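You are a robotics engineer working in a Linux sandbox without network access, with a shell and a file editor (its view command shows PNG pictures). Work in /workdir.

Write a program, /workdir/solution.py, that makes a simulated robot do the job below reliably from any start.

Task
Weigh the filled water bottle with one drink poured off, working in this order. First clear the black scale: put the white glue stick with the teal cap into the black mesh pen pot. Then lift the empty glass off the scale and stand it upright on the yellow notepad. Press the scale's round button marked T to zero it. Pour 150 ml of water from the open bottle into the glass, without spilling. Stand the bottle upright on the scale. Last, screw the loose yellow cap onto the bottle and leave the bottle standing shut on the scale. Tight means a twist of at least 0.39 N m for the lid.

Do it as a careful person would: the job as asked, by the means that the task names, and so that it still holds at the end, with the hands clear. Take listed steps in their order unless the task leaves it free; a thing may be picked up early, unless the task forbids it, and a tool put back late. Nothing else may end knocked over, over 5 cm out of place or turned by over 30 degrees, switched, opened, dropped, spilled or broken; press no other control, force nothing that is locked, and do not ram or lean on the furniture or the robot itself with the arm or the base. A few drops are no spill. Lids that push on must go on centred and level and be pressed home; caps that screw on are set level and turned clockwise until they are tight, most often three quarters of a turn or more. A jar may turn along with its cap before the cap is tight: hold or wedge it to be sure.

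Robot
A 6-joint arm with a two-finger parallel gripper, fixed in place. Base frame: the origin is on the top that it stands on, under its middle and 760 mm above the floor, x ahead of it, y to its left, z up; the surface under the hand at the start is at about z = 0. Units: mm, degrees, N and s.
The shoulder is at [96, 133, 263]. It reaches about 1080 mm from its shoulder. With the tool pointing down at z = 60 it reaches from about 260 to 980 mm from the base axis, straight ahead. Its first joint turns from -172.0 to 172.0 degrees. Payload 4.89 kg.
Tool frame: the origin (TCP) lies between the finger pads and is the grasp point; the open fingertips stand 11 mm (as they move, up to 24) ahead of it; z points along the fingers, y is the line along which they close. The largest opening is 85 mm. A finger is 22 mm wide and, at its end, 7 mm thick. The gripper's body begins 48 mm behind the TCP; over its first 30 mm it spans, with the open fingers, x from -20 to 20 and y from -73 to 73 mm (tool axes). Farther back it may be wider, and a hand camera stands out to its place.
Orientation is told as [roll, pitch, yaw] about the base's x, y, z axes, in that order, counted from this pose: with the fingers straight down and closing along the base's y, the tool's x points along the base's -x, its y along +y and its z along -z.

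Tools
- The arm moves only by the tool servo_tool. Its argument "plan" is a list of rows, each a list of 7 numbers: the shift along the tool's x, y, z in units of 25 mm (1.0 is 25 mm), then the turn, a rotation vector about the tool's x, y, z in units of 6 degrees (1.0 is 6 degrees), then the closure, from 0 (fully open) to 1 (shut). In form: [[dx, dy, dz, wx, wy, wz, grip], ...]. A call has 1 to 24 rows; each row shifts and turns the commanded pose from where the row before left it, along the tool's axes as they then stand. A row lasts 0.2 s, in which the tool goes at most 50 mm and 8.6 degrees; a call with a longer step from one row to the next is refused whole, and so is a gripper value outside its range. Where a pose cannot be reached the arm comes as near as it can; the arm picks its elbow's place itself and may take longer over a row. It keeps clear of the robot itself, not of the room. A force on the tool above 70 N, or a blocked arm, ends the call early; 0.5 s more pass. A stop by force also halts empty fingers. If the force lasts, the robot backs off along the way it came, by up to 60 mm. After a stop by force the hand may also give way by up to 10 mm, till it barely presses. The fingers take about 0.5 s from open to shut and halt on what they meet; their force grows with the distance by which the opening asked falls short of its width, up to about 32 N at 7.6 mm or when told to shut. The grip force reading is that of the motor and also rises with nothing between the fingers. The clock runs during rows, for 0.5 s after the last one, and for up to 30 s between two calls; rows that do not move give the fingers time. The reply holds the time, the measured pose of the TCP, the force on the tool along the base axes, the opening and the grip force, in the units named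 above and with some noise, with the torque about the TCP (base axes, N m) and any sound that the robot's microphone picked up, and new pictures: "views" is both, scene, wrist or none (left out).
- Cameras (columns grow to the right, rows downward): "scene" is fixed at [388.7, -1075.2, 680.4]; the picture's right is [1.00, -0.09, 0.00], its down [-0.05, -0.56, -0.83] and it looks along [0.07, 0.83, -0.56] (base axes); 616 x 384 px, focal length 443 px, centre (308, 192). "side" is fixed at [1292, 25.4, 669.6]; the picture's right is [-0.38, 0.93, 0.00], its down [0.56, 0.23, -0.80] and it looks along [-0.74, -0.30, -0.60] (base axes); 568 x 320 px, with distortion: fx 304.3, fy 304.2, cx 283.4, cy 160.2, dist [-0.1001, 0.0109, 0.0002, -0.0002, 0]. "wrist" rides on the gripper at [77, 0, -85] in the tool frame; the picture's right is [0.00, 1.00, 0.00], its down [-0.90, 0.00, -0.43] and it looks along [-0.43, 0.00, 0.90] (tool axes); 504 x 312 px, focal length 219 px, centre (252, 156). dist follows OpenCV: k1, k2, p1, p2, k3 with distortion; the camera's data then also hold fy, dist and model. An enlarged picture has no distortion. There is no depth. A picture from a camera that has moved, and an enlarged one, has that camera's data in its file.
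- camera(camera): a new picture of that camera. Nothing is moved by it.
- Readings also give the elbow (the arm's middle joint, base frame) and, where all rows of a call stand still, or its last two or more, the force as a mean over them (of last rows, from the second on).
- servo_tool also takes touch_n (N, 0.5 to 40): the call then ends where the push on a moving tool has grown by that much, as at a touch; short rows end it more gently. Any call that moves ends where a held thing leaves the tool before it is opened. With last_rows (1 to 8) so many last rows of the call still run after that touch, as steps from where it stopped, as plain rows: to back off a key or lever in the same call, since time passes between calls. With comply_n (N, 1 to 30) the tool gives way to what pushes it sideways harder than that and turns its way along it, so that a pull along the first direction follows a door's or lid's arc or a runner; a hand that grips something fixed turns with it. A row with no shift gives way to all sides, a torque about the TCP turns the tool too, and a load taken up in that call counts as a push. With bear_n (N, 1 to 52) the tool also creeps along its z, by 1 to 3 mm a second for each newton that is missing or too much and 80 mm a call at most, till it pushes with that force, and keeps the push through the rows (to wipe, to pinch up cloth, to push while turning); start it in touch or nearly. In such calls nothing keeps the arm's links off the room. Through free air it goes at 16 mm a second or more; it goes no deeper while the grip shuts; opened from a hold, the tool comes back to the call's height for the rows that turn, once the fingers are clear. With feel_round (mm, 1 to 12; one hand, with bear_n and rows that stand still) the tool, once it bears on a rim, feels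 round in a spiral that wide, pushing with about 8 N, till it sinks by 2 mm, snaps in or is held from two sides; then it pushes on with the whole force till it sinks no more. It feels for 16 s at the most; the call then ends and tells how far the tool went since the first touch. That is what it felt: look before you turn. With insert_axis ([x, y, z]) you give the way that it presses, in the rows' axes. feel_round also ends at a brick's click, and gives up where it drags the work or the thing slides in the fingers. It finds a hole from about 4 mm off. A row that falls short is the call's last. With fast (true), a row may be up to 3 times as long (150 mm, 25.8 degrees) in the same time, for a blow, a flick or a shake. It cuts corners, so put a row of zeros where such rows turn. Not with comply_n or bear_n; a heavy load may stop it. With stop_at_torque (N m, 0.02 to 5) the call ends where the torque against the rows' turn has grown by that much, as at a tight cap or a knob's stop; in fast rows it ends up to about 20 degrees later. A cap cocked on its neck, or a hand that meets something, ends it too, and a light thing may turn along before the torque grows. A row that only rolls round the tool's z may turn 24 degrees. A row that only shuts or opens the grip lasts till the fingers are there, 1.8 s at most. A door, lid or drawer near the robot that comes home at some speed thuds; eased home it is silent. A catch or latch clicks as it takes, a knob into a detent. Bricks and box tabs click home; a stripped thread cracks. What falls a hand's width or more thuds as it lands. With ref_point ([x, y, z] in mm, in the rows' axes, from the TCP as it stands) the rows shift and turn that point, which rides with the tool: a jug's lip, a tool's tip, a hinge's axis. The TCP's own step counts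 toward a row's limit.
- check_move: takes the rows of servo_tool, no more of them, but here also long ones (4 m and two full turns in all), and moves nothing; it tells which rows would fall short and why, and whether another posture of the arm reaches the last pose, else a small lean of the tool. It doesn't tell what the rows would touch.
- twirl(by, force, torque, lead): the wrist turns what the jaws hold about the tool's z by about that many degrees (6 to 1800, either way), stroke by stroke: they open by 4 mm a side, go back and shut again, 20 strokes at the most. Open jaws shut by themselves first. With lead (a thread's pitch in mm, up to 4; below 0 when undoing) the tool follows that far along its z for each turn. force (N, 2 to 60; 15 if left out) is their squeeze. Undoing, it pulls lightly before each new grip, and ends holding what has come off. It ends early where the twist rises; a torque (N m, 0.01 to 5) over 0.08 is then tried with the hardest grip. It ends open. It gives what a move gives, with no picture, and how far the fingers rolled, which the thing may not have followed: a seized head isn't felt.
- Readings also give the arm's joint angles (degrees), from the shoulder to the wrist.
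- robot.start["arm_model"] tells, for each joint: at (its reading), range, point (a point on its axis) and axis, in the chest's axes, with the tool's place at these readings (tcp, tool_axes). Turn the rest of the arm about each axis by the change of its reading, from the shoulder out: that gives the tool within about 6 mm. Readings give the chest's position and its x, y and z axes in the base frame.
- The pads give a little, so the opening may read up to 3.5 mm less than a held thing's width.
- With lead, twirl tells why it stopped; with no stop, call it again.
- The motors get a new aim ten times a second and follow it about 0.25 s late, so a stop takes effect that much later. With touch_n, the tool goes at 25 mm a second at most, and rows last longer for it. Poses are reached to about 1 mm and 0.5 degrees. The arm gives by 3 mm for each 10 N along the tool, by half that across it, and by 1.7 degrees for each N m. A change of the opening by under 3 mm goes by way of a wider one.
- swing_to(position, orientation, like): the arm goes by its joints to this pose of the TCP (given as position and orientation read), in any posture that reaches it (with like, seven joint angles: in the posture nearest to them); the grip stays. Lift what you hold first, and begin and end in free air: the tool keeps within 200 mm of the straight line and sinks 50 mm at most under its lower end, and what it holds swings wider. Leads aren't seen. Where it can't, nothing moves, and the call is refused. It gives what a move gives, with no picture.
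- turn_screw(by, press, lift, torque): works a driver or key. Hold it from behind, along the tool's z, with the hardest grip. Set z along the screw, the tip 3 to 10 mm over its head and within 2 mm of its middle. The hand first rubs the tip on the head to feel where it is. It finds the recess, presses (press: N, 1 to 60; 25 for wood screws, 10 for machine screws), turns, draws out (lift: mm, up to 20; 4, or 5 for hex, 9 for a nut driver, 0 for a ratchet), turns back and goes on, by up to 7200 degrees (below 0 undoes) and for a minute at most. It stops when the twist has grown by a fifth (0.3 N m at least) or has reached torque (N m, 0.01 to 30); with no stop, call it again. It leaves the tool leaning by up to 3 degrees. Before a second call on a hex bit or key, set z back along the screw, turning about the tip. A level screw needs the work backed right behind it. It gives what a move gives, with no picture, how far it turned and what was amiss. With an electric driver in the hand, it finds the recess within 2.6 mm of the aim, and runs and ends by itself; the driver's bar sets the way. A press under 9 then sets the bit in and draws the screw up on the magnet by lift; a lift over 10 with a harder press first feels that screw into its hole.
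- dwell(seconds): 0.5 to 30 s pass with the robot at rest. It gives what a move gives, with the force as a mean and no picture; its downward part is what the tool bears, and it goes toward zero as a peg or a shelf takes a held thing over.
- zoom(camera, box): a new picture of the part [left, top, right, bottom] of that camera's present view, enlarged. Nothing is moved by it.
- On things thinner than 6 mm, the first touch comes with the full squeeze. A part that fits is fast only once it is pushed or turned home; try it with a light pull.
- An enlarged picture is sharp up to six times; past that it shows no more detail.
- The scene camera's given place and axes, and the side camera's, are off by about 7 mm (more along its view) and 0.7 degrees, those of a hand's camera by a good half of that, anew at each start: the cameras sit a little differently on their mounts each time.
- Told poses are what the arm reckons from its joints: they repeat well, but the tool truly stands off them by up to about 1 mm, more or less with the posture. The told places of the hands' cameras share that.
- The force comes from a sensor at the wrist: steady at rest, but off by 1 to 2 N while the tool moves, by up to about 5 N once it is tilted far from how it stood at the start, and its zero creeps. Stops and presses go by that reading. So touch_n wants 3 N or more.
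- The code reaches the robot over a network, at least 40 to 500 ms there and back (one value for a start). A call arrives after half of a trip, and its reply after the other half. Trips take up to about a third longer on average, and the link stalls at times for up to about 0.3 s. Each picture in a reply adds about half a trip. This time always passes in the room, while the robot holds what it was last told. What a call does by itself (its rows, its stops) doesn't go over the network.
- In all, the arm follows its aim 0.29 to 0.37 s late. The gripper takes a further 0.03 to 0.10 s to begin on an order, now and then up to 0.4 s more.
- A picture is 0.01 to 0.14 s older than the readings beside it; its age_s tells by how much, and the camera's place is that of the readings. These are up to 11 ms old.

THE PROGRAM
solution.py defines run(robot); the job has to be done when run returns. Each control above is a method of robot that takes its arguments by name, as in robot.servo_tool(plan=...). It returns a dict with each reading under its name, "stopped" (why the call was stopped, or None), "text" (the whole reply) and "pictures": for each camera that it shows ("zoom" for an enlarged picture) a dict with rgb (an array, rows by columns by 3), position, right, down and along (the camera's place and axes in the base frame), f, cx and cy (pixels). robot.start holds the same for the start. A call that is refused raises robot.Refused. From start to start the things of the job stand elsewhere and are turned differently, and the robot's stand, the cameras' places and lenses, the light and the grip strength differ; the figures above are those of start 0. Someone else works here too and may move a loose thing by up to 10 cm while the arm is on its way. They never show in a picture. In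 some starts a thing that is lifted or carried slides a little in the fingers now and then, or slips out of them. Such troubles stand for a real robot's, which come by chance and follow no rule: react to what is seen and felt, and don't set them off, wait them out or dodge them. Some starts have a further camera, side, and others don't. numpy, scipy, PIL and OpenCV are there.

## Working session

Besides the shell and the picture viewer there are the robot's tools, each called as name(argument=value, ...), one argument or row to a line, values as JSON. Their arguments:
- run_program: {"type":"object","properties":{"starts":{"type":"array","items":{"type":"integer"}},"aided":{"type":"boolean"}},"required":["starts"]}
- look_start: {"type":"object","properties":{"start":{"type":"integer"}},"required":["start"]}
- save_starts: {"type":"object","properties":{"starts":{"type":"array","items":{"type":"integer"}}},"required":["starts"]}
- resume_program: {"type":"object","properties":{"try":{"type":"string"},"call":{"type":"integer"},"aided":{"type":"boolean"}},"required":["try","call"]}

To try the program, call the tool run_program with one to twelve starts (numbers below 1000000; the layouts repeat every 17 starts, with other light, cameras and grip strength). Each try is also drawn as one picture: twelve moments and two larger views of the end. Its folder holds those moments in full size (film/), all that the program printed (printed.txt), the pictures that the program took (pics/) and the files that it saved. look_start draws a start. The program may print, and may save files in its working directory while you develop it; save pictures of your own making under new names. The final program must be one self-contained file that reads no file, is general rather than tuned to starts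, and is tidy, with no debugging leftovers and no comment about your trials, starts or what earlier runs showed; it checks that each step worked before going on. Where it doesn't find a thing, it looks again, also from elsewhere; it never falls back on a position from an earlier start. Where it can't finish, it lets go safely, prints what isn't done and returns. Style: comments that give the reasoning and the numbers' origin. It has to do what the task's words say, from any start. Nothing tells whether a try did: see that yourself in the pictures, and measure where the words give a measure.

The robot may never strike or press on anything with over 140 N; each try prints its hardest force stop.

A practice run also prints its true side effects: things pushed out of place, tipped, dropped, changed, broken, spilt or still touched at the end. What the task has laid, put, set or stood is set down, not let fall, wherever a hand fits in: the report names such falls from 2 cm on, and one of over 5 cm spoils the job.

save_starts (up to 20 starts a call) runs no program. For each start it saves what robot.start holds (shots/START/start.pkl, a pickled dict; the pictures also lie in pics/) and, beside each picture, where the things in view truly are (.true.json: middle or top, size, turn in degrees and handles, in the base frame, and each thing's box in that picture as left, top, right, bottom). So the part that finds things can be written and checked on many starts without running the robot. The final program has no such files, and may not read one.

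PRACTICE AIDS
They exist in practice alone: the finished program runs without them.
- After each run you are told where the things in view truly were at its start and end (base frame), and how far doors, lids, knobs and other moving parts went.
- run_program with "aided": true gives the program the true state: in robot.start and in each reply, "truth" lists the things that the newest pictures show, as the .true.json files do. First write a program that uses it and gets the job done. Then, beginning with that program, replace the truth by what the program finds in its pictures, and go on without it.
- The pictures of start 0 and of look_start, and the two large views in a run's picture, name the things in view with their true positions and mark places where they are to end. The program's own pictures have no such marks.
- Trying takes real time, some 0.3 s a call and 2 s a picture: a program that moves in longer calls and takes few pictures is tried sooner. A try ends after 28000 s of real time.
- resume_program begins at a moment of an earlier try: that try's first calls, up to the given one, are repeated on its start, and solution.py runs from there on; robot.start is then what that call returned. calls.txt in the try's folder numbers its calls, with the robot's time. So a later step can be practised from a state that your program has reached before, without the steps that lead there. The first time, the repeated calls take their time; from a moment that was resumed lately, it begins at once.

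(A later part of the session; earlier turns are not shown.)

```bash
cd /workdir/dev; cat src/60_job.py
```

```text
# --------------------------------------------------------------------------
# The job
# --------------------------------------------------------------------------

ATTEMPTS = 10
DRY_TILT = 68.0  # no water runs yet
PRESSING = 15.5  # the opening at which both fingertips stand well within the cap's top
# The scale's top holds the bottle with 7 N mm for each newton on it, and the arm stops at 70 N.
PRESS, TWIST = 64.0, 0.41  # the twist is the task's 0.39 N m and a margin for the sensor's noise


class Job(Porter):
    """The steps. Each can be begun again after trouble, and checks its own result."""

    def __init__(self, robot):
        super().__init__(robot)
        self.lighter = 0.0  # newtons that the bottle has lost by pouring

    def stow_stick(self):
        if "stick" in self.wanted:
            self.take("stick")
            self.set_down(self.arrive("stick", 1))
            if not self.eye.stick_in_pot([self.eye.prepared(self.eye.shoot())]):
                raise Lost("the stick is not to be seen in the pot")
            self.wanted.remove("stick")
        del self.room.feet["stick"]

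    def move_glass(self):
        room = self.room
        self.take("glass")
        self.set_down(self.arrive("glass", 1))
        room.feet["glass"], room.tilts["glass"] = at_height(room.feet["pad"], PAD_HEIGHT), 0
        if self.moved("glass") > 15:
            raise Trouble("the glass does not stand in the middle of the pad")

    def zero_scale(self):
        visit = self.arrive("scale", 0)
        self.drive(short_of_end(visit.inward, 8), speed=100)
        # The button's travel is 2 mm and it clicks at about 3 N; the rest is the arm's give.
        self.arm.move(shifted(pose_of(visit.inward, -1), -7 * UP), speed=8, touch_n=6)
        clicked = "click" in self.arm.reading["text"]
        self.drive(straight(self.arm.pose, pose_of(visit.outward, -1)), speed=80)
        if not clicked:
            raise Trouble("the scale's button did not click")

    def check_hold(self):
        """Allow for the bottle having slid or swung in the fingers."""
        seen = self.eye.bottle_in_hand(self.hold)
        if abs(seen.depth - self.hold.depth) > 5 or abs(seen.lean - self.hold.lean) > 3.5:
            self.hold, self.visits = seen, []

    def pour(self):
        """Tip the bottle to the angle at which just the wanted rest stays in it."""
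        arm = self.arm
        self.take("bottle")
        self.check_hold()
        key = self.arrive("bottle", 1).key
        azimuth, toward = key[0], sum(key)

        def tilt():
            axis = arm.pose[1] @ hold_axes(self.hold, 0).T @ UP
            return math.degrees(math.atan2(axis @ heading(toward), axis[2]))

        def tip(end, spin):
            self.drive(pour_path(self.room.feet["glass"], toward, hold_axes(self.hold, azimuth),
                                 self.hold.depth * UP, tilt_range(max(tilt(), 0), end)),
                       speed=80, spin=spin)

        self.check_hold()
        try:
            tip(DRY_TILT - 5, 20)
            self.check_hold()
            tip(DRY_TILT, 20)
            before = arm.force(1)[2]
            tip(POUR_TILT - 1, 3)
            # The arm misses by up to half a degree, so the last degree is crept up on.
            for _ in range(4):
                arm.force(1)
                if tilt() > POUR_TILT - 0.1:
                    break
                tip(0.3 * tilt() + 0.7 * POUR_TILT, 2)
            arm.force(8)
            tip(DRY_TILT, 20)
            self.lighter += arm.force(1)[2] - before
        finally:
            tip(0, 20)
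        self.drive(self.aimed(1, key).outward, speed=80)
        # 150 ml weigh 1.5 N. Either sign will do: the water's edge is faint, the sensor creeps.
        if self.eye.water_in_glass(self.load) < 100 and self.lighter < 0.6:
            raise Trouble("the water is neither seen in the glass nor gone from the bottle")

    def stand_bottle(self):
        feet = self.room.feet
        if not self.arm.holding:
            if apart(feet["bottle"], self.room.on_scale(PAN, 0)) < 30:
                return
            self.take("bottle")
            self.visits = []
        key = self.arrive("bottle", 2, look=False).key  # it hides the scale from the camera
        self.check_hold()
        self.set_down(self.aimed(2, key))
        feet["bottle"] = self.room.on_scale(PAN, SCALE_HEIGHT)
        if self.moved("bottle") > 30:
            raise Trouble("the bottle does not stand in the middle of the scale")

    def screw_cap(self):
        """Set the cap on the neck and run it down the thread, bearing on it lightly."""
        arm = self.arm
        self.take("cap")
        visit = self.arrive("cap", 1)
        seat = pose_of(visit.inward, -1)

        def spin(sense):  # 288 degrees
            for _ in range(3):
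                arm.call("servo_tool", plan=[[0, 0, 0, 0, 0, sense, 1]] * 16, bear_n=10)

        self.drive(short_of_end(visit.inward, 20), speed=60)
        height = self.feel_down(seat)
        arm.set_opening(0)
        if height > 3:  # on the neck's rim, not over it
            arm.call("servo_tool", plan=[[0, 0, 0, 0, 0, 0, 1]] * 5, bear_n=10, feel_round=4)
        spin(1)
        if not -7 < arm.pose[0][2] - seat[0][2] < 2:  # the thread takes it down by 3 mm
            spin(-1)
            self.drive(straight(arm.pose, pose_of(visit.outward, -1)), speed=60)
            raise Trouble("the cap did not go down over the neck")
        self.let_go(52)
        feet = self.room.feet
        feet["bottle"] = at_height(arm.pose[0], feet["bottle"][2])
        feet["cap"] = feet["bottle"] + (CAP_TOP - CAP_HEIGHT) * UP
        self.drive(straight(arm.pose, shifted(arm.pose, 50 * UP)), speed=60)

    def bear_down(self, zero, touched):
        """Press with PRESS, neither leaning nor pushing to the side, which would rock the bottle.

        Returns False if the fingertips begin to slide off: in place, they give by only 1 mm.
        """
        arm = self.arm
        felt = arm.force() - zero
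        for _ in range(12):
            if touched[2] - arm.pose[0][2] > 3:
                return False
            lean = np.degrees(np.cross(arm.pose[1][:, 2], -UP))
            if (abs(felt[2] - PRESS) < 1.5 and math.hypot(felt[0], felt[1]) < 1.8
                    and np.linalg.norm(lean) < 0.5):
                break
            # Arm, fingers and bottle together give by about 0.5 mm for each newton.
            arm.nudge(np.clip(0.42 * (felt - PRESS * UP), (-2, -2, -7), (2, 2, 7)), lean, rest=3)
            felt = arm.reading["mean force"] - zero
        return True

    def press_and_turn(self, top):
        """One go at turning the cap by its top; returns whether the twist was read twice."""
        arm = self.arm
        arm.move(shifted(top, 12 * UP), speed=40)
        zero, twist_zero = arm.force(), arm.reading["moment"][2]
        on_top, touched, enough = abs(self.feel_down(top)) < 4, arm.pose[0], 0
        for _ in range(10):
            if not on_top or enough == 2 or not self.bear_down(zero, touched):
                break
            arm.nudge(0 * UP, -6 * UP)
            enough += arm.reading["moment"][2] - twist_zero >= TWIST
        # The first lift mostly takes back the arm's give, and ends as the load falls away.
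        for _ in range(2):
            arm.move(shifted(arm.pose, 35 * UP), speed=40)
        return enough == 2

    def tighten_cap(self):
        """With one hand, only the scale's friction can hold the bottle against the twist.

        So the fingertips press on the cap's top and turn it. Each go begins with a look, since the
        bottle wanders, and the last look shows that it still stands with the cap on.
        """
        arm, room, tight = self.arm, self.room, False

        def top(azimuth):
            return (room.feet["cap"] + (CAP_HEIGHT + fingertip(PRESSING)) * UP,
                    tool_axes(bearing(room.feet["cap"] - SHOULDER) + azimuth, 0))

        for azimuth in (90, 0) * 4:
            self.travel(shifted(top(azimuth), 30 * UP))
            arm.set_opening(PRESSING)
            self.moved("cap")
            if not room.cap_on_bottle():
                raise Lost("the cap is not on the bottle")
            room.feet["bottle"] = at_height(room.feet["cap"], room.feet["bottle"][2])
            if tight:
                self.drive(straight(arm.pose, shifted(arm.pose, 100 * UP)), speed=100)
                return
            tight = self.press_and_turn(top(azimuth))
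        raise Trouble("the cap did not reach its twist")

    def close_bottle(self):
        if not self.room.cap_on_bottle():
            self.screw_cap()
        self.errand = None
        self.tighten_cap()

    def attempt(self, step):
        """Do a step; after trouble free the hand, look round and begin it again."""
        for attempt in range(ATTEMPTS):
            try:
                if attempt:
                    self.free_hand()
                if attempt or self.room.clutter is None:
                    self.look_round()
                step()
                return True
            except Trouble as trouble:
                print("Trouble:", trouble)
        return False


def run(robot):
    job = Job(robot)
    steps = [("the glue stick into the pen pot", job.stow_stick),
             ("the glass onto the notepad", job.move_glass),
             ("zeroing the scale", job.zero_scale),
             ("pouring 150 ml", job.pour),
             ("the bottle onto the scale", job.stand_bottle),
             ("screwing the cap tight", job.close_bottle)]
    while steps and job.attempt(steps[0][1]):
        del steps[0]
    if steps:
        try:
            job.free_hand()
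        except Trouble as trouble:
            print("Trouble:", trouble)
        print("Not done:", "; ".join(words for words, _ in steps))
    else:
        print("All done.")
```

```bash
cd /workdir/dev; cat src/10_geometry.py src/15_things.py src/20_kin.py src/25_room.py
```

```text
import contextlib
import itertools
import math
from collections import namedtuple

import cv2
import numpy as np
from scipy import ndimage, optimize
from scipy.spatial import cKDTree
from scipy.spatial.transform import Rotation

UP = np.array([0.0, 0.0, 1.0])
CUBE = np.array(list(itertools.product((-1.0, 1.0), repeat=3)))
FINGERS_DOWN = np.diag([-1.0, 1.0, -1.0])  # tool axes at roll = pitch = yaw = 0


class Trouble(Exception):
    """A step could not be done; the text says why."""


# --------------------------------------------------------------------------
# Geometry. A pose is (position, axes); a path is (positions, axes) as arrays.
# --------------------------------------------------------------------------

def turn(axis, degrees):
    axis = np.asarray(axis, float)
    return Rotation.from_rotvec(axis / np.linalg.norm(axis) * math.radians(degrees)).as_matrix()


def heading(degrees):
    return np.array([math.cos(math.radians(degrees)), math.sin(math.radians(degrees)), 0.0])


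def bearing(vector):
    return math.degrees(math.atan2(vector[1], vector[0]))


def wrap(degrees):
    return (degrees + 180.0) % 360.0 - 180.0


def at_height(point, z):
    return np.array([point[0], point[1], z], float)


def apart(a, b):
    """Horizontal distance."""
    return math.hypot(a[0] - b[0], a[1] - b[1])


def tool_axes(azimuth, lean, camera_on_top=False):
    """Fingers leaning `lean` degrees from straight down towards `azimuth`, closing level."""
    axes = turn(UP, azimuth) @ turn([0, 1, 0], -lean) @ FINGERS_DOWN
    return axes @ turn(UP, 180) if camera_on_top else axes


def straight(start, end, step=12.0):
    """Path along a straight line, turning the short way, sampled every `step` mm or 3 degrees."""
    spin = Rotation.from_matrix(start[1].T @ end[1]).as_rotvec()
    count = max(np.linalg.norm(end[0] - start[0]) / step, np.degrees(np.linalg.norm(spin)) / 3)
    share = np.linspace(0, 1, int(count) + 2)[:, None]
    return (start[0] + share * (end[0] - start[0]),
            start[1] @ Rotation.from_rotvec(share * spin).as_matrix())


def chain(*paths):
    return np.concatenate([p[0] for p in paths]), np.concatenate([p[1] for p in paths])


def through(*poses):
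    return chain(*[straight(a, b) for a, b in zip(poses, poses[1:])])


def backwards(path):
    return path[0][::-1], path[1][::-1]


def pose_of(path, index):
    return path[0][index], path[1][index]


def shifted(pose, by):
    return pose[0] + by, pose[1]


# --------------------------------------------------------------------------
# The things of the job: their make, in mm. Where they are comes from pictures alone.
# Each is given by its foot: the point under its middle, on whatever it rests on.
# --------------------------------------------------------------------------

STICK_RADIUS, STICK_HEIGHT, STICK_CAP = 12.4, 97.0, 40.0
POT_RADIUS, POT_HEIGHT, POT_FLOOR = 40.0, 98.0, 4.0
GLASS_RADIUS, GLASS_HEIGHT = 39.0, 92.0
GLASS_FLOOR, GLASS_BORE = 16.0, 3.8  # the second in ml for each mm of water
PAD_SIZE, PAD_HEIGHT = (105.0, 127.0), 8.0  # its yellow sheet, without the binding
SCALE_SIZE, SCALE_HEIGHT = (167.0, 216.0), 18.0  # its top, inside the rounded edge
# Places on the scale, from its middle: to the right and away from someone who reads it.
PAN, BUTTON, DISPLAY = (0.0, 18.0), (55.0, -86.0), (0.0, -86.0)
DISPLAY_SIZE, BUTTON_HEIGHT = (61.0, 25.0), 21.0
CAP_RADIUS, CAP_HEIGHT = 16.0, 13.0
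BOTTLE_HEIGHT, LIP_RADIUS = 213.0, 13.0
COLLAR_RADIUS, COLLAR_HEIGHT = 15.5, 199.6  # the yellow ring under the thread
CAP_TOP = BOTTLE_HEIGHT + 4.3  # over the bottle's foot, once the cap is screwed down
BOTTLE_OUTLINE = np.array([(0, 32), (140, 32), (190, 16.5), (202, 16.5), (203, 14), (213, 14)])

# Upright cylinders (radius, height) that enclose each thing, for the collision tests.
BULK = {"stick": [(13, STICK_HEIGHT)], "pot": [(41, POT_HEIGHT + 4)], "cap": [(17, CAP_HEIGHT)],
        "glass": [(41, GLASS_HEIGHT)], "bottle": [(33, 165), (22, 190), (18, BOTTLE_HEIGHT + 4)]}
# Mean radius and length of the things that may be taken up again after a fall.
SIZES = {"stick": (STICK_RADIUS, STICK_HEIGHT), "glass": (37.5, GLASS_HEIGHT),
         "cap": (CAP_RADIUS, CAP_HEIGHT)}


def middle_height(name, tilt):
    """A thing's tilt is 0 when it stands, 90 when it lies and 180 when it is upside down."""
    radius, length = SIZES[name]
    return radius if tilt == 90 else length / 2


# --------------------------------------------------------------------------
# The arm's kinematics and shape. Lengths are those of robot.start["arm_model"].
# Joints: base, shoulder, elbow, wrist 1, wrist 2, wrist 3, in degrees as read.
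# --------------------------------------------------------------------------

SHOULDER = np.array([60.0, 0.0, 263.0])  # where the first two axes cross
UPPER_ARM, FOREARM, WRIST_SIDE, WRIST_LINK, HAND = 425.0, 392.0, 134.0, 100.0, 242.0
# The model's ranges, a few degrees short of each end, and short of the stretched elbow.
JOINT_LOW = np.array([-165.0, -90.0, 10.0, -60.0, -165.0, -171.0])
JOINT_HIGH = np.array([165.0, 107.0, 158.0, 268.0, 165.0, 171.0])
WRIST_LOCK = 0.25  # sine of wrist 2 below which wrists 1 and 3 line up and would spin


def arm_frames(joints):
    """Points and directions of the links for an array of joint sets."""
    q1, q2, q3, q4, q5, q6 = np.radians(np.atleast_2d(joints)).T[:, :, None]
    out = np.hstack([np.cos(q1), np.sin(q1), 0 * q1])
    left = np.cross(UP, out)

    def in_plane(angle):
        return out * np.sin(angle) + UP * np.cos(angle)

    elbow = SHOULDER + UPPER_ARM * in_plane(q2)
    wrist1 = elbow + FOREARM * in_plane(q2 + q3)
    link = in_plane(q2 + q3 - q4 + np.pi / 2)
    z = in_plane(q2 + q3 - q4 + np.pi) * np.sin(q5) + left * np.cos(q5)
    x = -link * np.cos(q6) - np.cross(z, link) * np.sin(q6)
    tcp = wrist1 + WRIST_SIDE * left + WRIST_LINK * link + HAND * z
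    return dict(left=left, elbow=elbow, wrist1=wrist1, link=link, tcp=tcp,
                axes=np.stack([x, np.cross(z, x), z], axis=2))


def solve_joints(path, flipped):
    """Joint sets (elbow up) along a path, or None if the arm cannot follow it smoothly.

    With the wrist as at the start the arm reaches farthest with the fingers down. Flipped,
    wrist 1 is above the hand, so the hand can lie level close to the desk.
    """
    tcp, axes = np.reshape(path[0], (-1, 3)), np.reshape(path[1], (-1, 3, 3))
    x, z = axes[:, :, 0], axes[:, :, 2]
    centre = tcp - HAND * z - SHOULDER
    radius = np.hypot(centre[:, 0], centre[:, 1])
    if radius.min() < WRIST_SIDE + 40:
        return None
    q1 = np.arctan2(centre[:, 1], centre[:, 0]) - np.arcsin(WRIST_SIDE / radius)
    out = np.stack([np.cos(q1), np.sin(q1), 0 * q1], axis=1)
    sign = -1.0 if flipped else 1.0
    q5 = sign * np.arccos(np.clip(np.sum(z * np.cross(UP, out), axis=1), -1, 1))
    pitch = np.arctan2(-sign * z[:, 2], sign * np.sum(z * out, axis=1))
    link = out * np.sin(pitch)[:, None] + UP * np.cos(pitch)[:, None]
    wrist1 = centre - WRIST_LINK * link
    ahead, high = np.sum(wrist1 * out, axis=1), wrist1[:, 2]
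    bend = (ahead ** 2 + high ** 2 - UPPER_ARM ** 2 - FOREARM ** 2) / (2 * UPPER_ARM * FOREARM)
    if np.abs(bend).max() > 1 or np.abs(np.sin(q5)).min() < WRIST_LOCK:
        return None
    q3 = np.arccos(bend)
    q2 = np.arctan2(ahead, high) - np.arctan2(FOREARM * np.sin(q3), UPPER_ARM + FOREARM * bend)
    q6 = np.arctan2(-np.sum(x * np.cross(z, link), axis=1), -np.sum(x * link, axis=1))
    joints = np.degrees(np.stack([q1, q2, q3, q2 + q3 + np.pi / 2 - pitch, q5, q6], axis=1))
    joints[:, 3] = (joints[:, 3] + 76) % 360 - 76  # the gap in its range lies at -76
    jumps = len(joints) > 1 and np.abs(np.diff(joints, axis=0)).max() > 25
    return None if jumps or (joints < JOINT_LOW).any() or (joints > JOINT_HIGH).any() else joints


def fingertip(opening):
    """How far the tips stand ahead of the TCP: they swing on 57 mm links, from 11 to 24 mm."""
    return math.sqrt(57.0 ** 2 - (opening / 2 - 6) ** 2) - 33.3


WRIST_BALLS, BODY_BALLS = 7, 11  # how many of the balls below stand for the wrist, the hand's body


def hand_balls(opening):
    """Balls (x, y, z, radius; tool axes) round the gripper, its camera and the last link."""
    tip, half = fingertip(opening), opening / 2
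    balls = [(83, 0, -95, 21), (55, 0, -108, 13), (-42, 0, -100, 20), (-42, 0, -122, 20),
             (0, 0, -70, 25)] + [(0, 0, z, 43) for z in range(-108, -270, -32)]
    for side in (-1, 1):
        balls += [(5, side * (half + 3), tip - 6, 7), (-5, side * (half + 3), tip - 6, 7),
                  (0, side * (half + 5), tip - 20, 12), (0, side * (half + 8), tip - 38, 15),
                  (0, side * (half / 2 + 31), tip - 60, 20), (0, side * 50, -72, 24)]
    return np.array(balls, float)


def arm_balls(joints, carried):
    """Centres (set, ball, 3) and radii of the arm's links and of balls that ride on the tool."""
    f = arm_frames(joints)
    side = f["wrist1"] + WRIST_SIDE * f["left"]
    links = [(SHOULDER + (f["elbow"] - SHOULDER) * s + 138 * f["left"], 64) for s in (.5, .75)]
    links += [(f["elbow"] + s * f["left"], 72) for s in (0, 70, 140)]
    links += [(f["elbow"] + (f["wrist1"] - f["elbow"]) * s, 54) for s in np.arange(1, 8) / 8]
    links += [(f["elbow"] + (f["wrist1"] - f["elbow"]) * 1.04, 58)]
    links += [(f["wrist1"] + s * f["left"], 52) for s in (-20, 30, 80)]
    links += [(side + s * f["link"], 50) for s in (-20, 20, 60)]
    riding = f["tcp"][:, None] + np.einsum("nij,mj->nmi", f["axes"], carried[:, :3])
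    return (np.concatenate([np.stack([c for c, _ in links], axis=1), riding], axis=1),
            np.concatenate([[r for _, r in links], carried[:, 3]]))


class Room:
    """Where things stand, and how closely a planned path passes them."""

    # The robot's own column and the mast on its stand, as (x, y, radius, top), and the stand.
    FIXED = [(60, 0, 85, 330), (-81, -160, 45, 1500)]
    STAND_MIDDLE, STAND_HALF = np.array([15.0, -22.0, 50.0]), np.array([150.0, 170.0, 50.0])
    WINDOW = 250.0  # y of the window's grille, which the elbow nears when the arm folds back

    def __init__(self):
        self.feet = {}       # thing -> its foot
        self.turns = {}      # thing -> bearing of its shorter side, or of its top if it lies
        self.tilts = {}      # thing -> its tilt
        self.upset = set()   # things that may have fallen over
        self.spares = []     # places on the desk to which a fallen cap may be brought
        self.clutter = None  # search tree of points on everything else that stands up

    def on_scale(self, place, height):
        yaw = self.turns["scale"]
        return (at_height(self.feet["scale"], height)
                + place[0] * heading(yaw) + place[1] * heading(yaw + 90))

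    def cap_on_bottle(self):
        return self.feet["cap"][2] > BOTTLE_HEIGHT - CAP_HEIGHT

    def within(self, name, size, places):
        """Whether (x, y) places lie on the scale or the pad, given its size."""
        yaw = self.turns[name]
        local = (places - self.feet[name][:2]) @ turn(UP, yaw)[:2, :2]
        return (np.abs(local) <= np.divide(size, 2)).all(axis=-1)

    def ground(self, name, places, tilt):
        """The height at which a thing would rest at (x, y) places; NaN where another stands."""
        heights = np.zeros(len(places))
        if name in BULK:
            for base, size, height in (("scale", SCALE_SIZE, SCALE_HEIGHT),
                                       ("pad", PAD_SIZE, PAD_HEIGHT)):
                if base in self.feet:
                    heights[self.within(base, size, places)] = height
        if name == "glass" and "pot" in self.feet:  # their rims look alike
            heights[np.linalg.norm(places - self.feet["pot"][:2], axis=1) < POT_RADIUS] = np.nan
        if name == "cap" and "bottle" in self.feet:
            bottle = self.feet["bottle"]
            heights[np.linalg.norm(places - bottle[:2], axis=1) < 25] = (
                np.nan if tilt else bottle[2] + CAP_TOP - CAP_HEIGHT)
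        return heights

    def gaps(self, centres, radii, ignore):
        """Distance of each ball from the nearest obstacle above the desk."""
        box = np.abs(centres - self.STAND_MIDDLE) - self.STAND_HALF
        gap = np.linalg.norm(np.maximum(box, 0), axis=-1) + np.minimum(box.max(axis=-1), 0)
        gap = np.minimum(gap, self.WINDOW - centres[..., 1])
        standing = [(foot[0], foot[1], radius, foot[2] + height)
                    for name, foot in self.feet.items() if name not in ignore
                    for radius, height in BULK.get(name, ())]
        for x, y, radius, top in standing + self.FIXED:
            side = np.hypot(centres[..., 0] - x, centres[..., 1] - y) - radius
            over = centres[..., 2] - top
            gap = np.minimum(gap, np.hypot(np.maximum(side, 0), np.maximum(over, 0))
                             + np.minimum(np.maximum(side, over), 0))
        if self.clutter is not None:
            gap = np.minimum(gap, self.clutter.query(centres, distance_upper_bound=115)[0])
        return gap - radii

    def clearance(self, path, flipped, opening, load=(), ignore=()):
        """Least gap at each pose of a path in mm; minus infinity if the arm cannot follow it.

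        `load` holds balls round a carried thing. Only the links and the gripper's body are
        tested against the desk itself, since fingers and load are meant to go down to it.
        """
        joints = solve_joints(path, flipped)
        if joints is None:
            return np.array([-math.inf])
        carried = np.vstack([hand_balls(opening), np.reshape(load, (-1, 4))])
        centres, radii = arm_balls(joints, carried)
        links = len(radii) - len(carried)
        body = slice(0, links + BODY_BALLS)
        arm = slice(0, links - WRIST_BALLS)
        front = np.r_[links:links + BODY_BALLS - 4, links + BODY_BALLS:len(radii)]
        itself = (np.linalg.norm(centres[:, arm, None] - centres[:, None, front], axis=-1)
                  - radii[arm, None] - radii[front])
        gaps = np.min([self.gaps(centres[:, 2:], radii[2:], ignore).min(axis=1),
                       (centres[:, body, 2] - radii[body]).min(axis=1),
                       itself.min(axis=(1, 2)) + 10], axis=0)
        if "scale" in self.feet:  # beside it, the fingertips would catch on its edge
            caught = self.within("scale", np.add(SCALE_SIZE, 18), centres[..., :2])
            gaps[(caught & (centres[..., 2] < SCALE_HEIGHT)).any(axis=1)] = -1
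        return gaps
```

```bash
cd /workdir/dev; cat src/27_paths.py src/28_ways.py src/30_arm.py
```

```text
# --------------------------------------------------------------------------
# Planning
# --------------------------------------------------------------------------

AMPLE = 35.0  # a gap in mm beyond which more room is worth nothing
TIGHT = 3.0   # the least gap that is driven at all; the balls are already generous

# How an upright thing is held: the tool's lean, the distance from the thing's top down to the
# grasp, how far that lies ahead of the TCP, a price in mm of clearance for awkward holds, the
# tool's roll and the wrist's posture. With an `end` of 180, a lying thing's foot counts as its top.
Hold = namedtuple("Hold", "lean depth ahead price camera_on_top flipped end",
                  defaults=(0, 0, 0, 0, False, False, 0))
# One stop of the hand: it looks from the first pose of the path `inward`, works at its last
# pose and leaves by `outward`. `key` tells the same visit again once the target is seen better.
# A load that is put down only to be taken up anew is left as `rest`: (foot, bearing, tilt).
Visit = namedtuple("Visit", "inward outward key rest", defaults=(None,))
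# A kind of stop at the thing `target`. ways(room, hold, azimuth) lists its visits from one side;
# `opening` is the widest that the fingers are there.
Stage = namedtuple("Stage", "target ways opening")
# A thing to be carried: its holds, load(hold) giving balls round it, the width at which the
# fingers meet it, and its stages, of which the first takes it up.
Errand = namedtuple("Errand", "name holds load width stages")


def joint_path(start, end):
    frames = arm_frames(np.linspace(start, end, int(np.abs(end - start).max() / 2) + 2))
    return frames["tcp"], frames["axes"]


def level_path(start, end, long_way):
    """Path that turns the tool about the vertical only, the wrist circling the robot's column."""
    ends = np.array([p - HAND * axes[:, 2] - SHOULDER for p, axes in (start, end)])
    swing = wrap(bearing(ends[1]) - bearing(ends[0]))
    spin = wrap(bearing((end[1] @ start[1].T)[:, 0]) - swing)
    spin += swing - (math.copysign(360, spin) if long_way else 0)
    share = np.linspace(0, 1, int(max(np.linalg.norm(ends[1] - ends[0]) / 12, abs(spin) / 2)) + 2)
    radius = np.interp(share, [0, 1], np.hypot(ends[:, 0], ends[:, 1]))
    angle = np.radians(bearing(ends[0]) + swing * share)
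    centre = np.stack([radius * np.cos(angle), radius * np.sin(angle),
                       np.interp(share, [0, 1], ends[:, 2])], axis=1)
    axes = Rotation.from_rotvec(np.outer(share * spin, UP), degrees=True).as_matrix() @ start[1]
    return centre + SHOULDER + HAND * axes[:, :, 2], axes


def best_route(room, start, end, flipped, opening, load=(), ignore=()):
    """The best of a few up, across and down routes: (clearance, path).

    A load goes as low as it can and the tool keeps its lean, so that the load stays upright.
    An empty hand, or one that has to turn its load over, prefers to pass above the bottle's height.
    """
    best, best_merit = (-math.inf, None), -math.inf
    level = len(load) > 0 and start[1][2] @ end[1][2] > 0.95
    for height in (0, 150, 200, 260, 320, 380, 440, 520) if level else (290, 380, 460, 540, 0):
        a, b = [(at_height(p, max(p[2], height)), axes) for p, axes in (start, end)]
        if level:
            crossings = [level_path(a, b, long_way) for long_way in (False, True)]
        else:
            joints = [solve_joints(pose, flipped) for pose in (a, b)]
            if joints[0] is None or joints[1] is None:
                continue
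            crossings = [joint_path(joints[0][0], joints[1][0])]
        for crossing in crossings:
            path = chain(straight(start, a), crossing, straight(b, end))
            gaps = np.minimum(room.clearance(path, flipped, opening, load, ignore), AMPLE)
            # All routes share their ends, which may be the tightest places; so the mean counts too.
            merit = gaps.min() + gaps.mean()
            if merit > best_merit + 3:  # a later route has to be worth it
                best, best_merit = (gaps.min(), path), merit
        if best[0] >= AMPLE:
            break
    return best


def visit_clearance(room, errand, stage, hold, visit):
    """The stage's own target and the carried thing are no obstacles: the visit is made for them."""
    ignore = (errand.name, stage.target)
    load = () if stage.target == errand.name else errand.load(hold)
    gap = room.clearance(visit.inward, hold.flipped, stage.opening, load, ignore).min()
    if gap < TIGHT:
        return gap
    return min(gap, room.clearance(visit.outward, hold.flipped, stage.opening, (), ignore).min())


def clear_visits(room, errand, stage, hold):
    """The ways to make one stop, from all round: [(score, joints at work, visit)]."""
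    found = []
    for azimuth in range(-180, 180, 10):
        for visit in stage.ways(room, hold, azimuth):
            joints = solve_joints(visit.inward, hold.flipped)
            gap = -math.inf if joints is None else visit_clearance(room, errand, stage, hold, visit)
            if gap > TIGHT:
                # Among clear ways prefer a square wrist, far from its lock and its ends.
                strain = 3 * abs(math.cos(math.radians(joints[-1, 4]))) + abs(joints[-1, 5]) / 90
                found.append((min(gap, AMPLE) - strain, joints[0], visit))
    return found


def rated(combination):
    """Visits in a row: (their worst score, a factor for the way between them, the visits).

    Turning the load needlessly takes time; half a turn of any joint costs 15 % of the score.
    """
    scores, joints, visits = zip(*combination)
    turning = np.abs(np.diff(joints, axis=0)).max(axis=1).sum()
    return 0.9 * min(scores) + 0.1 * sum(scores) / len(scores), 1 - turning / 1200, list(visits)


def plan_errand(room, errand, holds, first=0, start=None):
    """Choose a hold and a visit for each stage so that the worst gap is as wide as it can be.

    With the thing in the hand, it begins at stage `first` and pose `start`.
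    Returns (errand, hold, visits), or None if there is no clear way.
    """
    best_score, best = -math.inf, None
    for hold in sorted(holds, key=lambda h: h.price):
        if best_score >= AMPLE - 6 - hold.price:
            break
        options, legs = [], {}
        for stage in errand.stages[first:]:
            options.append(clear_visits(room, errand, stage, hold) if all(options) else [])
        ranked = sorted(map(rated, itertools.product(*options)), key=lambda r: -r[0] * r[1])
        for score, factor, visits in ranked[:60]:
            for index, visit in enumerate(visits):
                leave = pose_of(visits[index - 1].outward, -1) if index else start
                if leave is not None and score * factor - hold.price > best_score + 1:
                    leg = (index, visits[index - 1].key if index else None, visit.key)
                    if leg not in legs:
                        legs[leg] = best_route(room, leave, pose_of(visit.inward, 0), hold.flipped,
                                               errand.width, errand.load(hold), (errand.name,))[0]
                    score = min(score, legs[leg] if legs[leg] > TIGHT else -math.inf)
            if score * factor - hold.price > best_score + 1:
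                best_score, best = score * factor - hold.price, (errand, hold, visits)
    return best


def hold_axes(hold, azimuth):
    return tool_axes(azimuth, hold.lean, hold.camera_on_top)


def grasp_at(top, hold, azimuth):
    """The tool's pose on an upright thing whose top is at `top`."""
    axes = hold_axes(hold, azimuth)
    return top - hold.depth * UP - hold.ahead * axes[:, 2], axes


def upright_load(hold, balls):
    """Balls round an upright thing, given as (depth below its top, radius), in tool axes."""
    position, axes = grasp_at(0, hold, 0)
    return np.array([[*(axes.T @ (-depth * UP - position)), radius] for depth, radius in balls])


def backed_off(pose, by):
    """The pose drawn back along the fingers, which keeps what was between them in view."""
    return shifted(pose, -by * pose[1][:, 2])


def tumbled(pose, about, azimuth):
    """The pose turned about a point by the quarter turn that lays an upright thing to `azimuth`."""
    quarter = turn(heading(azimuth + 90), 90)
    return about + quarter @ (pose[0] - about), quarter @ pose[1]


def can_reach(room, name, grasp, opening):
    """Whether a thing that is put down for this grasp can be taken up again with room to spare."""
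    path = through(backed_off(grasp, 100), grasp, shifted(grasp, (SIZES[name][1] + 50) * UP))
    return room.clearance(path, False, opening, (), (name,)).min() > 2 * TIGHT


def lying_grasp(name, foot, top_bearing, hold):
    """A lying thing is held as if it stood, so that it can be set down upright."""
    radius, length = SIZES[name]
    middle, azimuth = foot + radius * UP, top_bearing + hold.end
    return tumbled(grasp_at(middle + length / 2 * UP, hold, azimuth), middle, azimuth)


def lying_errands(standing, holds, opening):
    """Errands for a thing that has fallen over: straight to its place, or else onto the pad.

    The first needs a grasp near one end, which may be out of reach or blocked. For the second
    any grasp will do, and it lays the thing so that the first can be done from there.
    """
    name, length = standing.name, SIZES[standing.name][1]

    def take(lift):
        def ways(room, hold, key):
            if key == 0:
                grasp = lying_grasp(name, room.feet[name], room.turns[name], hold)
                yield Visit(straight(backed_off(grasp, 85), grasp),
                            straight(grasp, shifted(grasp, lift * UP)), key)
        return Stage(name, ways, opening)

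    def lay(room, hold, azimuth):
        foot = at_height(room.feet["pad"], PAD_HEIGHT)
        if can_reach(room, name, lying_grasp(name, foot, azimuth, holds[0]), opening):
            down = lying_grasp(name, foot, azimuth, hold)
            yield Visit(straight(shifted(down, 45 * UP), down),
                        straight(down, backed_off(down, 70)), azimuth, (foot, azimuth, 90))

    across = [holds[0]._replace(lean=lean, depth=share * length, price=(90 - lean) / 6,
                                camera_on_top=on_top, end=end)
              for lean in (90, 70, 50) for share in (0.5, 0.3, 0.7)
              for on_top in (False, True) for end in (0, 180)]
    return [standing._replace(holds=holds, stages=[take(length + 50), standing.stages[1]]),
            standing._replace(holds=across, stages=[take(45), Stage("pad", lay, opening)])]


# ---- the glue stick ----

# A far pot is reached only with a leaning hand. The more it leans, the nearer to its top the
# stick must be held, or the fingers would meet the pot's rim before the stick is down.
STICK_GRASPS = ((0, 10), (15, 10), (30, 10), (45, 4), (55, 2), (63, 2))
# The fingertips stand 23 mm ahead of the TCP here. They pass a standing stick's axis by 12 mm,
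# a lying one's by 3 mm, which keeps their corners off the desk.
STICK_HOLDS = [Hold(lean, depth, 11.5, lean / 6 + (2 if on_top == (lean < 40) else 0), on_top)
               for lean, depth in STICK_GRASPS for on_top in (False, True)]
LYING_STICK_HOLDS = [  # it may go in either way up, but is better seen with its cap on top
    Hold(lean, depth, 20.0, abs(lean - 45) / 6 + 4 * on_top + end / 30, on_top, end=end)
    for lean, depth in STICK_GRASPS[2:] for on_top in (False, True) for end in (0, 180)]


def stick_load(hold):
    return upright_load(hold, [(depth, 15) for depth in (12, 36, 60, 84)])


def take_stick(room, hold, azimuth):
    grasp = grasp_at(room.feet["stick"] + STICK_HEIGHT * UP, hold, azimuth)
    look = backed_off(grasp, 80 / math.cos(math.radians(hold.lean)) ** 0.5)
    yield Visit(straight(look, grasp), straight(grasp, shifted(grasp, 35 * UP)), azimuth)


def put_stick(room, hold, azimuth):
    # With a far pot, 8 mm off its middle towards the robot gains reach and still fits.
    nearer = 8 * heading(azimuth) if hold.lean > 40 else 0
    down = grasp_at(room.feet["pot"] + (POT_FLOOR + STICK_HEIGHT) * UP - nearer, hold, azimuth)
    over = shifted(down, (POT_HEIGHT + 35) * UP)
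    # From straight above, a leaning hand would have the pot outside its camera's view.
    look = shifted(over, -130 * math.tan(math.radians(min(hold.lean, 55))) * heading(azimuth))
    yield Visit(through(look, over, down), straight(down, shifted(down, 70 * UP)), azimuth)


STICK = Errand("stick", STICK_HOLDS, stick_load, 2 * STICK_RADIUS,
               [Stage("stick", take_stick, 52.0), Stage("pot", put_stick, 36.0)])

# ---- the glass ----

GLASS_HOLDS = [Hold(lean, 14.0, price=lean / 6) for lean in (0, 15, 28, 40)]
LYING_GLASS_HOLDS = [Hold(lean, 14.0, price=4 * on_top, camera_on_top=on_top)
                     for lean in (30, 45, 60) for on_top in (False, True)]


def glass_load(hold):
    return upright_load(hold, [(20, 44), (60, 44)])


def take_glass(room, hold, azimuth):
    grasp = grasp_at(room.feet["glass"] + GLASS_HEIGHT * UP, hold, azimuth)
    yield Visit(straight(backed_off(grasp, 85), grasp),
                straight(grasp, shifted(grasp, 30 * UP)), azimuth)


def put_glass(room, hold, azimuth):
    down = grasp_at(room.feet["pad"] + (PAD_HEIGHT + GLASS_HEIGHT) * UP, hold, azimuth)
    over = shifted(down, 45 * UP)
    look = shifted(over, 30 * UP - 100 * math.tan(math.radians(hold.lean)) * heading(azimuth))
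    yield Visit(through(look, over, down), straight(down, backed_off(down, 85)), azimuth)


GLASS = Errand("glass", GLASS_HOLDS, glass_load, 2 * GLASS_RADIUS,
               [Stage("glass", take_glass, 85.0), Stage("pad", put_glass, 85.0)])

# ---- the scale's button ----


def press_button(room, hold, azimuth):
    touch = (room.on_scale(BUTTON, BUTTON_HEIGHT + fingertip(0)), hold_axes(hold, azimuth))
    over = shifted(touch, 90 * UP)
    yield Visit(straight(over, touch), straight(touch, over), azimuth)


TARE = Errand("scale", [Hold()], lambda hold: (), 0.0, [Stage("scale", press_button, 0.0)])

# ---- the bottle ----

# Held from the side on its label, a little above its centre of mass. A hand that dips by 10 to
# 20 degrees keeps the wrist over the things on the desk; with more, the palm would touch.
BOTTLE_HOLDS = [Hold(lean, 95.0, 0, price + (0 if flipped else 2), True, flipped)
                for lean, price in ((70, 0), (80, 3)) for flipped in (True, False)]
POUR_TILT = 85.45


def bottle_load(hold):
    return upright_load(hold, [(13, 18), (41, 25), (73, 34), (113, 34), (153, 34), (188, 36)])


def beside_bottle(foot, hold, azimuth):
    """Paths to the grasp of a standing bottle: the empty hand's, and down with the bottle."""
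    grasp = grasp_at(foot + BOTTLE_HEIGHT * UP, hold, azimuth)
    before = shifted(backed_off(grasp, 85), 20 * UP)
    return (through(shifted(before, 110 * UP), before, grasp),
            straight(shifted(grasp, 45 * UP), grasp))


def take_bottle(room, hold, azimuth):
    empty, loaded = beside_bottle(room.feet["bottle"], hold, azimuth)
    yield Visit(empty, backwards(loaded), azimuth)


def put_bottle(room, hold, azimuth):
    empty, loaded = beside_bottle(room.on_scale(PAN, SCALE_HEIGHT), hold, azimuth)
    yield Visit(loaded, backwards(empty), azimuth)


def pour_path(glass, toward, axes, lip, tilts):
    """Poses that tip the bottle towards `toward`, its lip as low over the glass as is safe.

    `lip` is the way from the TCP to the middle of the mouth while the bottle is upright. The
    lip ends 12 mm short of the glass's middle, since the stream leaps forward. The bottle's
    outline stays 14 mm from the rim and 45 mm over the desk, and it starts beside the glass.
    """
    ahead, tilts = heading(toward), np.asarray(tilts, float)
    sin, cos = np.sin(np.radians(tilts))[:, None], np.cos(np.radians(tilts))[:, None]
    short = 12 + 70 * np.clip(1 - tilts[:, None] / 65, 0, 1) ** 1.5
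    height = np.linspace(0, BOTTLE_HEIGHT, 72)
    along, out = height - BOTTLE_HEIGHT, np.interp(height, *BOTTLE_OUTLINE.T) - LIP_RADIUS
    outside = np.maximum(short - along * sin - out * cos - GLASS_RADIUS, 0)
    floor = np.where(outside < 14, glass[2] + GLASS_HEIGHT
                     + np.sqrt(np.maximum(14 ** 2 - outside ** 2, 0)), 45.0)
    edge = at_height(glass, 0) - short * ahead + np.outer((floor - along * cos + out * sin).max(1), UP)
    tipped = Rotation.from_rotvec(np.outer(tilts, np.cross(UP, ahead)), degrees=True).as_matrix()
    return edge - tipped @ (lip + LIP_RADIUS * ahead), tipped @ axes


def tilt_range(start, end):
    return np.linspace(start, end, int(abs(end - start) / 2.5) + 2)


def pour_out(room, hold, azimuth):
    # Tipping to either side puts one finger under the bottle, so it cannot pivot in the grip.
    for side in (-90, 90):
        path = pour_path(room.feet["glass"], azimuth + side, hold_axes(hold, azimuth),
                         hold.depth * UP, tilt_range(0, POUR_TILT + 4))
        beside = pose_of(path, 0)
        # From `beside` a finger hides the glass.
        look = shifted(beside, 20 * UP - 90 * heading(azimuth) - 35 * heading(azimuth + side))
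        yield Visit(chain(straight(look, beside), path), straight(beside, look), (azimuth, side))


BOTTLE = Errand("bottle", BOTTLE_HOLDS, bottle_load, 60.0, [
    Stage("bottle", take_bottle, 85.0), Stage("glass", pour_out, 60.0),
    Stage("scale", put_bottle, 85.0)])

# ---- the cap ----

CAP_GRIP = 25.5  # the TCP's height over the cap's foot: the fingertips end 3 mm above that foot
CAP_SEAT = BOTTLE_HEIGHT - 6.3  # where the cap's foot rests on the thread before it is turned
CAP_ROOM = 320.0  # degrees of wrist 3 kept free; the thread takes about three quarters of a turn


def cap_load(hold):
    return np.array([[0, 0, CAP_GRIP - CAP_HEIGHT / 2, CAP_RADIUS + 1]])


def take_cap(room, hold, azimuth):
    grasp = (room.feet["cap"] + CAP_GRIP * UP, hold_axes(hold, azimuth))
    yield Visit(straight(shifted(grasp, 110 * UP), grasp),
                straight(grasp, shifted(grasp, 40 * UP)), azimuth)


def put_cap(room, hold, azimuth):
    seat = (room.feet["bottle"] + (CAP_SEAT + CAP_GRIP) * UP, hold_axes(hold, azimuth))
    joints = solve_joints(seat, False)
    if joints is not None and joints[0, 5] + CAP_ROOM < JOINT_HIGH[5]:
        over = shifted(seat, 70 * UP)
        yield Visit(straight(over, seat), straight(seat, over), azimuth)


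def slanted_grasp(foot, tilt, hold, azimuth):
    """A grasp of the cap that leaves it a quarter turn's room: (the cap's middle, the pose).

    The cap sits near a corner of the pads, the one that is lowest while the cap lies flat. The
    fingertips then stay 2 mm off the desk both before and after the turn.
    """
    middle, axes = foot + middle_height("cap", tilt) * UP, hold_axes(hold, azimuth)
    return middle, (middle + axes @ [-6.4 if tilt == 90 else 6.4, 0, -hold.ahead], axes)


def take_fallen_cap(room, hold, azimuth):
    tilt = room.tilts["cap"]
    if tilt != 90 or azimuth == 0:  # on its edge, only its closed side leads straight to upright
        _, grasp = slanted_grasp(room.feet["cap"], tilt, hold,
                                 room.turns["cap"] + 180 - hold.end if tilt == 90 else azimuth)
        yield Visit(straight(backed_off(grasp, 100), grasp),
                    straight(grasp, backed_off(grasp, 55)), azimuth)


def put_fallen_cap(room, hold, azimuth):
    """Down on a spare place, after a quarter turn towards upright if it needs one."""
    tilt = room.tilts["cap"]
    after = {0: 0, 90: hold.end, 180: 90}[tilt]
    for index, place in enumerate(room.spares):
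        if after and not can_reach(room, "cap", slanted_grasp(place, after, hold, azimuth)[1], 46):
            continue
        middle, down = slanted_grasp(place, tilt, hold, azimuth)
        before = shifted(down, 40 * UP)
        rise = middle_height("cap", after) - middle_height("cap", tilt)
        down = shifted(tumbled(down, middle, azimuth), rise * UP) if tilt else down
        yield Visit(through(before, shifted(down, 40 * UP), down),
                    straight(down, backed_off(down, 70)), (azimuth, index),
                    (place, azimuth + 180, after))


CAP = Errand("cap", [Hold()], cap_load, 2 * CAP_RADIUS,
             [Stage("cap", take_cap, 52.0), Stage("bottle", put_cap, 52.0)])
FALLEN_CAP = CAP._replace(
    holds=[Hold(45, 0, 20.4, end / 6, camera_on_top=True, end=end) for end in (0, 180)],
    stages=[Stage("cap", take_fallen_cap, 46.0), Stage("spare place", put_fallen_cap, 42.0)])

# For each thing the errands to try, in this order, while it stands and once it has fallen over.
# An upright cap may be too close to the bottle for a hand straight above it.
ERRANDS = {"stick": ([STICK], lying_errands(STICK, LYING_STICK_HOLDS, 40.0)),
           "glass": ([GLASS], lying_errands(GLASS, LYING_GLASS_HOLDS, 85.0)),
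           "scale": ([TARE], []), "bottle": ([BOTTLE], []), "cap": ([CAP, FALLEN_CAP], [FALLEN_CAP])}


# --------------------------------------------------------------------------
# Moving the arm
# --------------------------------------------------------------------------

OPEN = 85.5  # the opening that a closure of 0 stands for


class Dropped(Trouble):
    """The thing in the fingers has left them."""


class Arm:
    """The robot's controls in terms of poses and paths in the base frame."""

    def __init__(self, robot):
        self.robot = robot
        self.reading = robot.start
        self.grip = max(0.0, 1 - self.width / OPEN)  # the closure last asked for
        self.holding = False

    @property
    def pose(self):
        spin = Rotation.from_euler("xyz", self.reading["orientation"], degrees=True)
        return np.array(self.reading["position"], float), spin.as_matrix() @ FINGERS_DOWN

    @property
    def joints(self):
        return np.delete(self.reading["joint angles"], 2)  # the third entry is a dummy

    @property
    def flipped(self):
        return self.joints[4] < 0

    @property
    def width(self):
        return self.reading["width"]

    def call(self, control, **arguments):
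        try:
            self.reading = {**self.reading, **getattr(self.robot, control)(**arguments)}
        except self.robot.Refused as reason:
            raise Trouble(f"the robot refused {control}: {reason}") from None
        stopped = self.reading["stopped"]
        empty = self.width < max(OPEN * (1 - self.grip) + 1.2, 8)  # they have closed as far as asked
        if self.holding and (empty or "held thing left" in (stopped or "")):
            self.holding = False
            raise Dropped("what was held has left the fingers")
        return stopped

    def rows(self, poses):
        """servo_tool rows that lead from the present pose through the given ones."""
        plan, (position, axes) = [], self.pose
        for next_position, next_axes in zip(*poses):
            spin = Rotation.from_matrix(axes.T @ next_axes).as_rotvec(degrees=True)
            plan.append([*(axes.T @ (next_position - position) / 25), *(spin / 6), self.grip])
            position, axes = next_position, next_axes
        return np.array(plan).tolist()

    def follow(self, path, speed=200.0, spin=36.0, **options):
        """Run along a path at up to `speed` mm/s and `spin` degrees/s; returns why it stopped.

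        Each call eases in and out, so that carried things do not swing or slosh.
        """
        positions, axes = path
        turns = Rotation.from_matrix(axes[:-1].transpose(0, 2, 1) @ axes[1:]).as_rotvec()
        cost = np.maximum(np.linalg.norm(np.diff(positions, axis=0), axis=1) / speed,
                          np.degrees(np.linalg.norm(turns, axis=1)) / spin) / 0.2 + 1e-6
        rows_needed = np.concatenate([[0], np.cumsum(cost)])
        calls = math.ceil(rows_needed[-1] / 20)
        length = rows_needed[-1] / calls
        count = math.ceil(length) + 3
        pace = np.minimum(np.minimum(np.arange(count), np.arange(count)[::-1]) + 1, 4)
        for part in range(calls):
            marks = (part + np.cumsum(pace) / pace.sum()) * length
            where = np.interp(marks, rows_needed, np.arange(len(positions)))
            index = np.minimum(where.astype(int), len(turns) - 1)
            share = (where - index)[:, None]
            stopped = self.call("servo_tool", plan=self.rows((
                positions[index] + share * (positions[index + 1] - positions[index]),
                axes[index] @ Rotation.from_rotvec(share * turns[index]).as_matrix())), **options)
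            if stopped:
                return stopped
        return None

    def move(self, pose, **options):
        return self.follow(straight(self.pose, pose), **options)

    def set_opening(self, opening):
        self.grip = float(np.clip(1 - opening / OPEN, 0, 1))
        self.call("servo_tool", plan=[[0, 0, 0, 0, 0, 0, self.grip]])
        return self.width

    def force(self, seconds=0.5):
        self.call("dwell", seconds=seconds)
        return np.array(self.reading["mean force"])

    def nudge(self, shift, spin, rest=0):
        """Shift and turn the commanded pose, which under load is not the measured one."""
        axes = self.pose[1]
        row = [*(axes.T @ shift / 50), *(axes.T @ spin / 12), self.grip]
        return self.call("servo_tool", plan=[row] * 2 + [[0] * 6 + [self.grip]] * rest)

    def swing(self, pose, joints):
        angles = Rotation.from_matrix(pose[1] @ FINGERS_DOWN).as_euler("xyz", degrees=True)
        return self.call("swing_to", position=pose[0].tolist(), orientation=angles.tolist(),
                         like=np.insert(joints, 2, 0.0).tolist())
```

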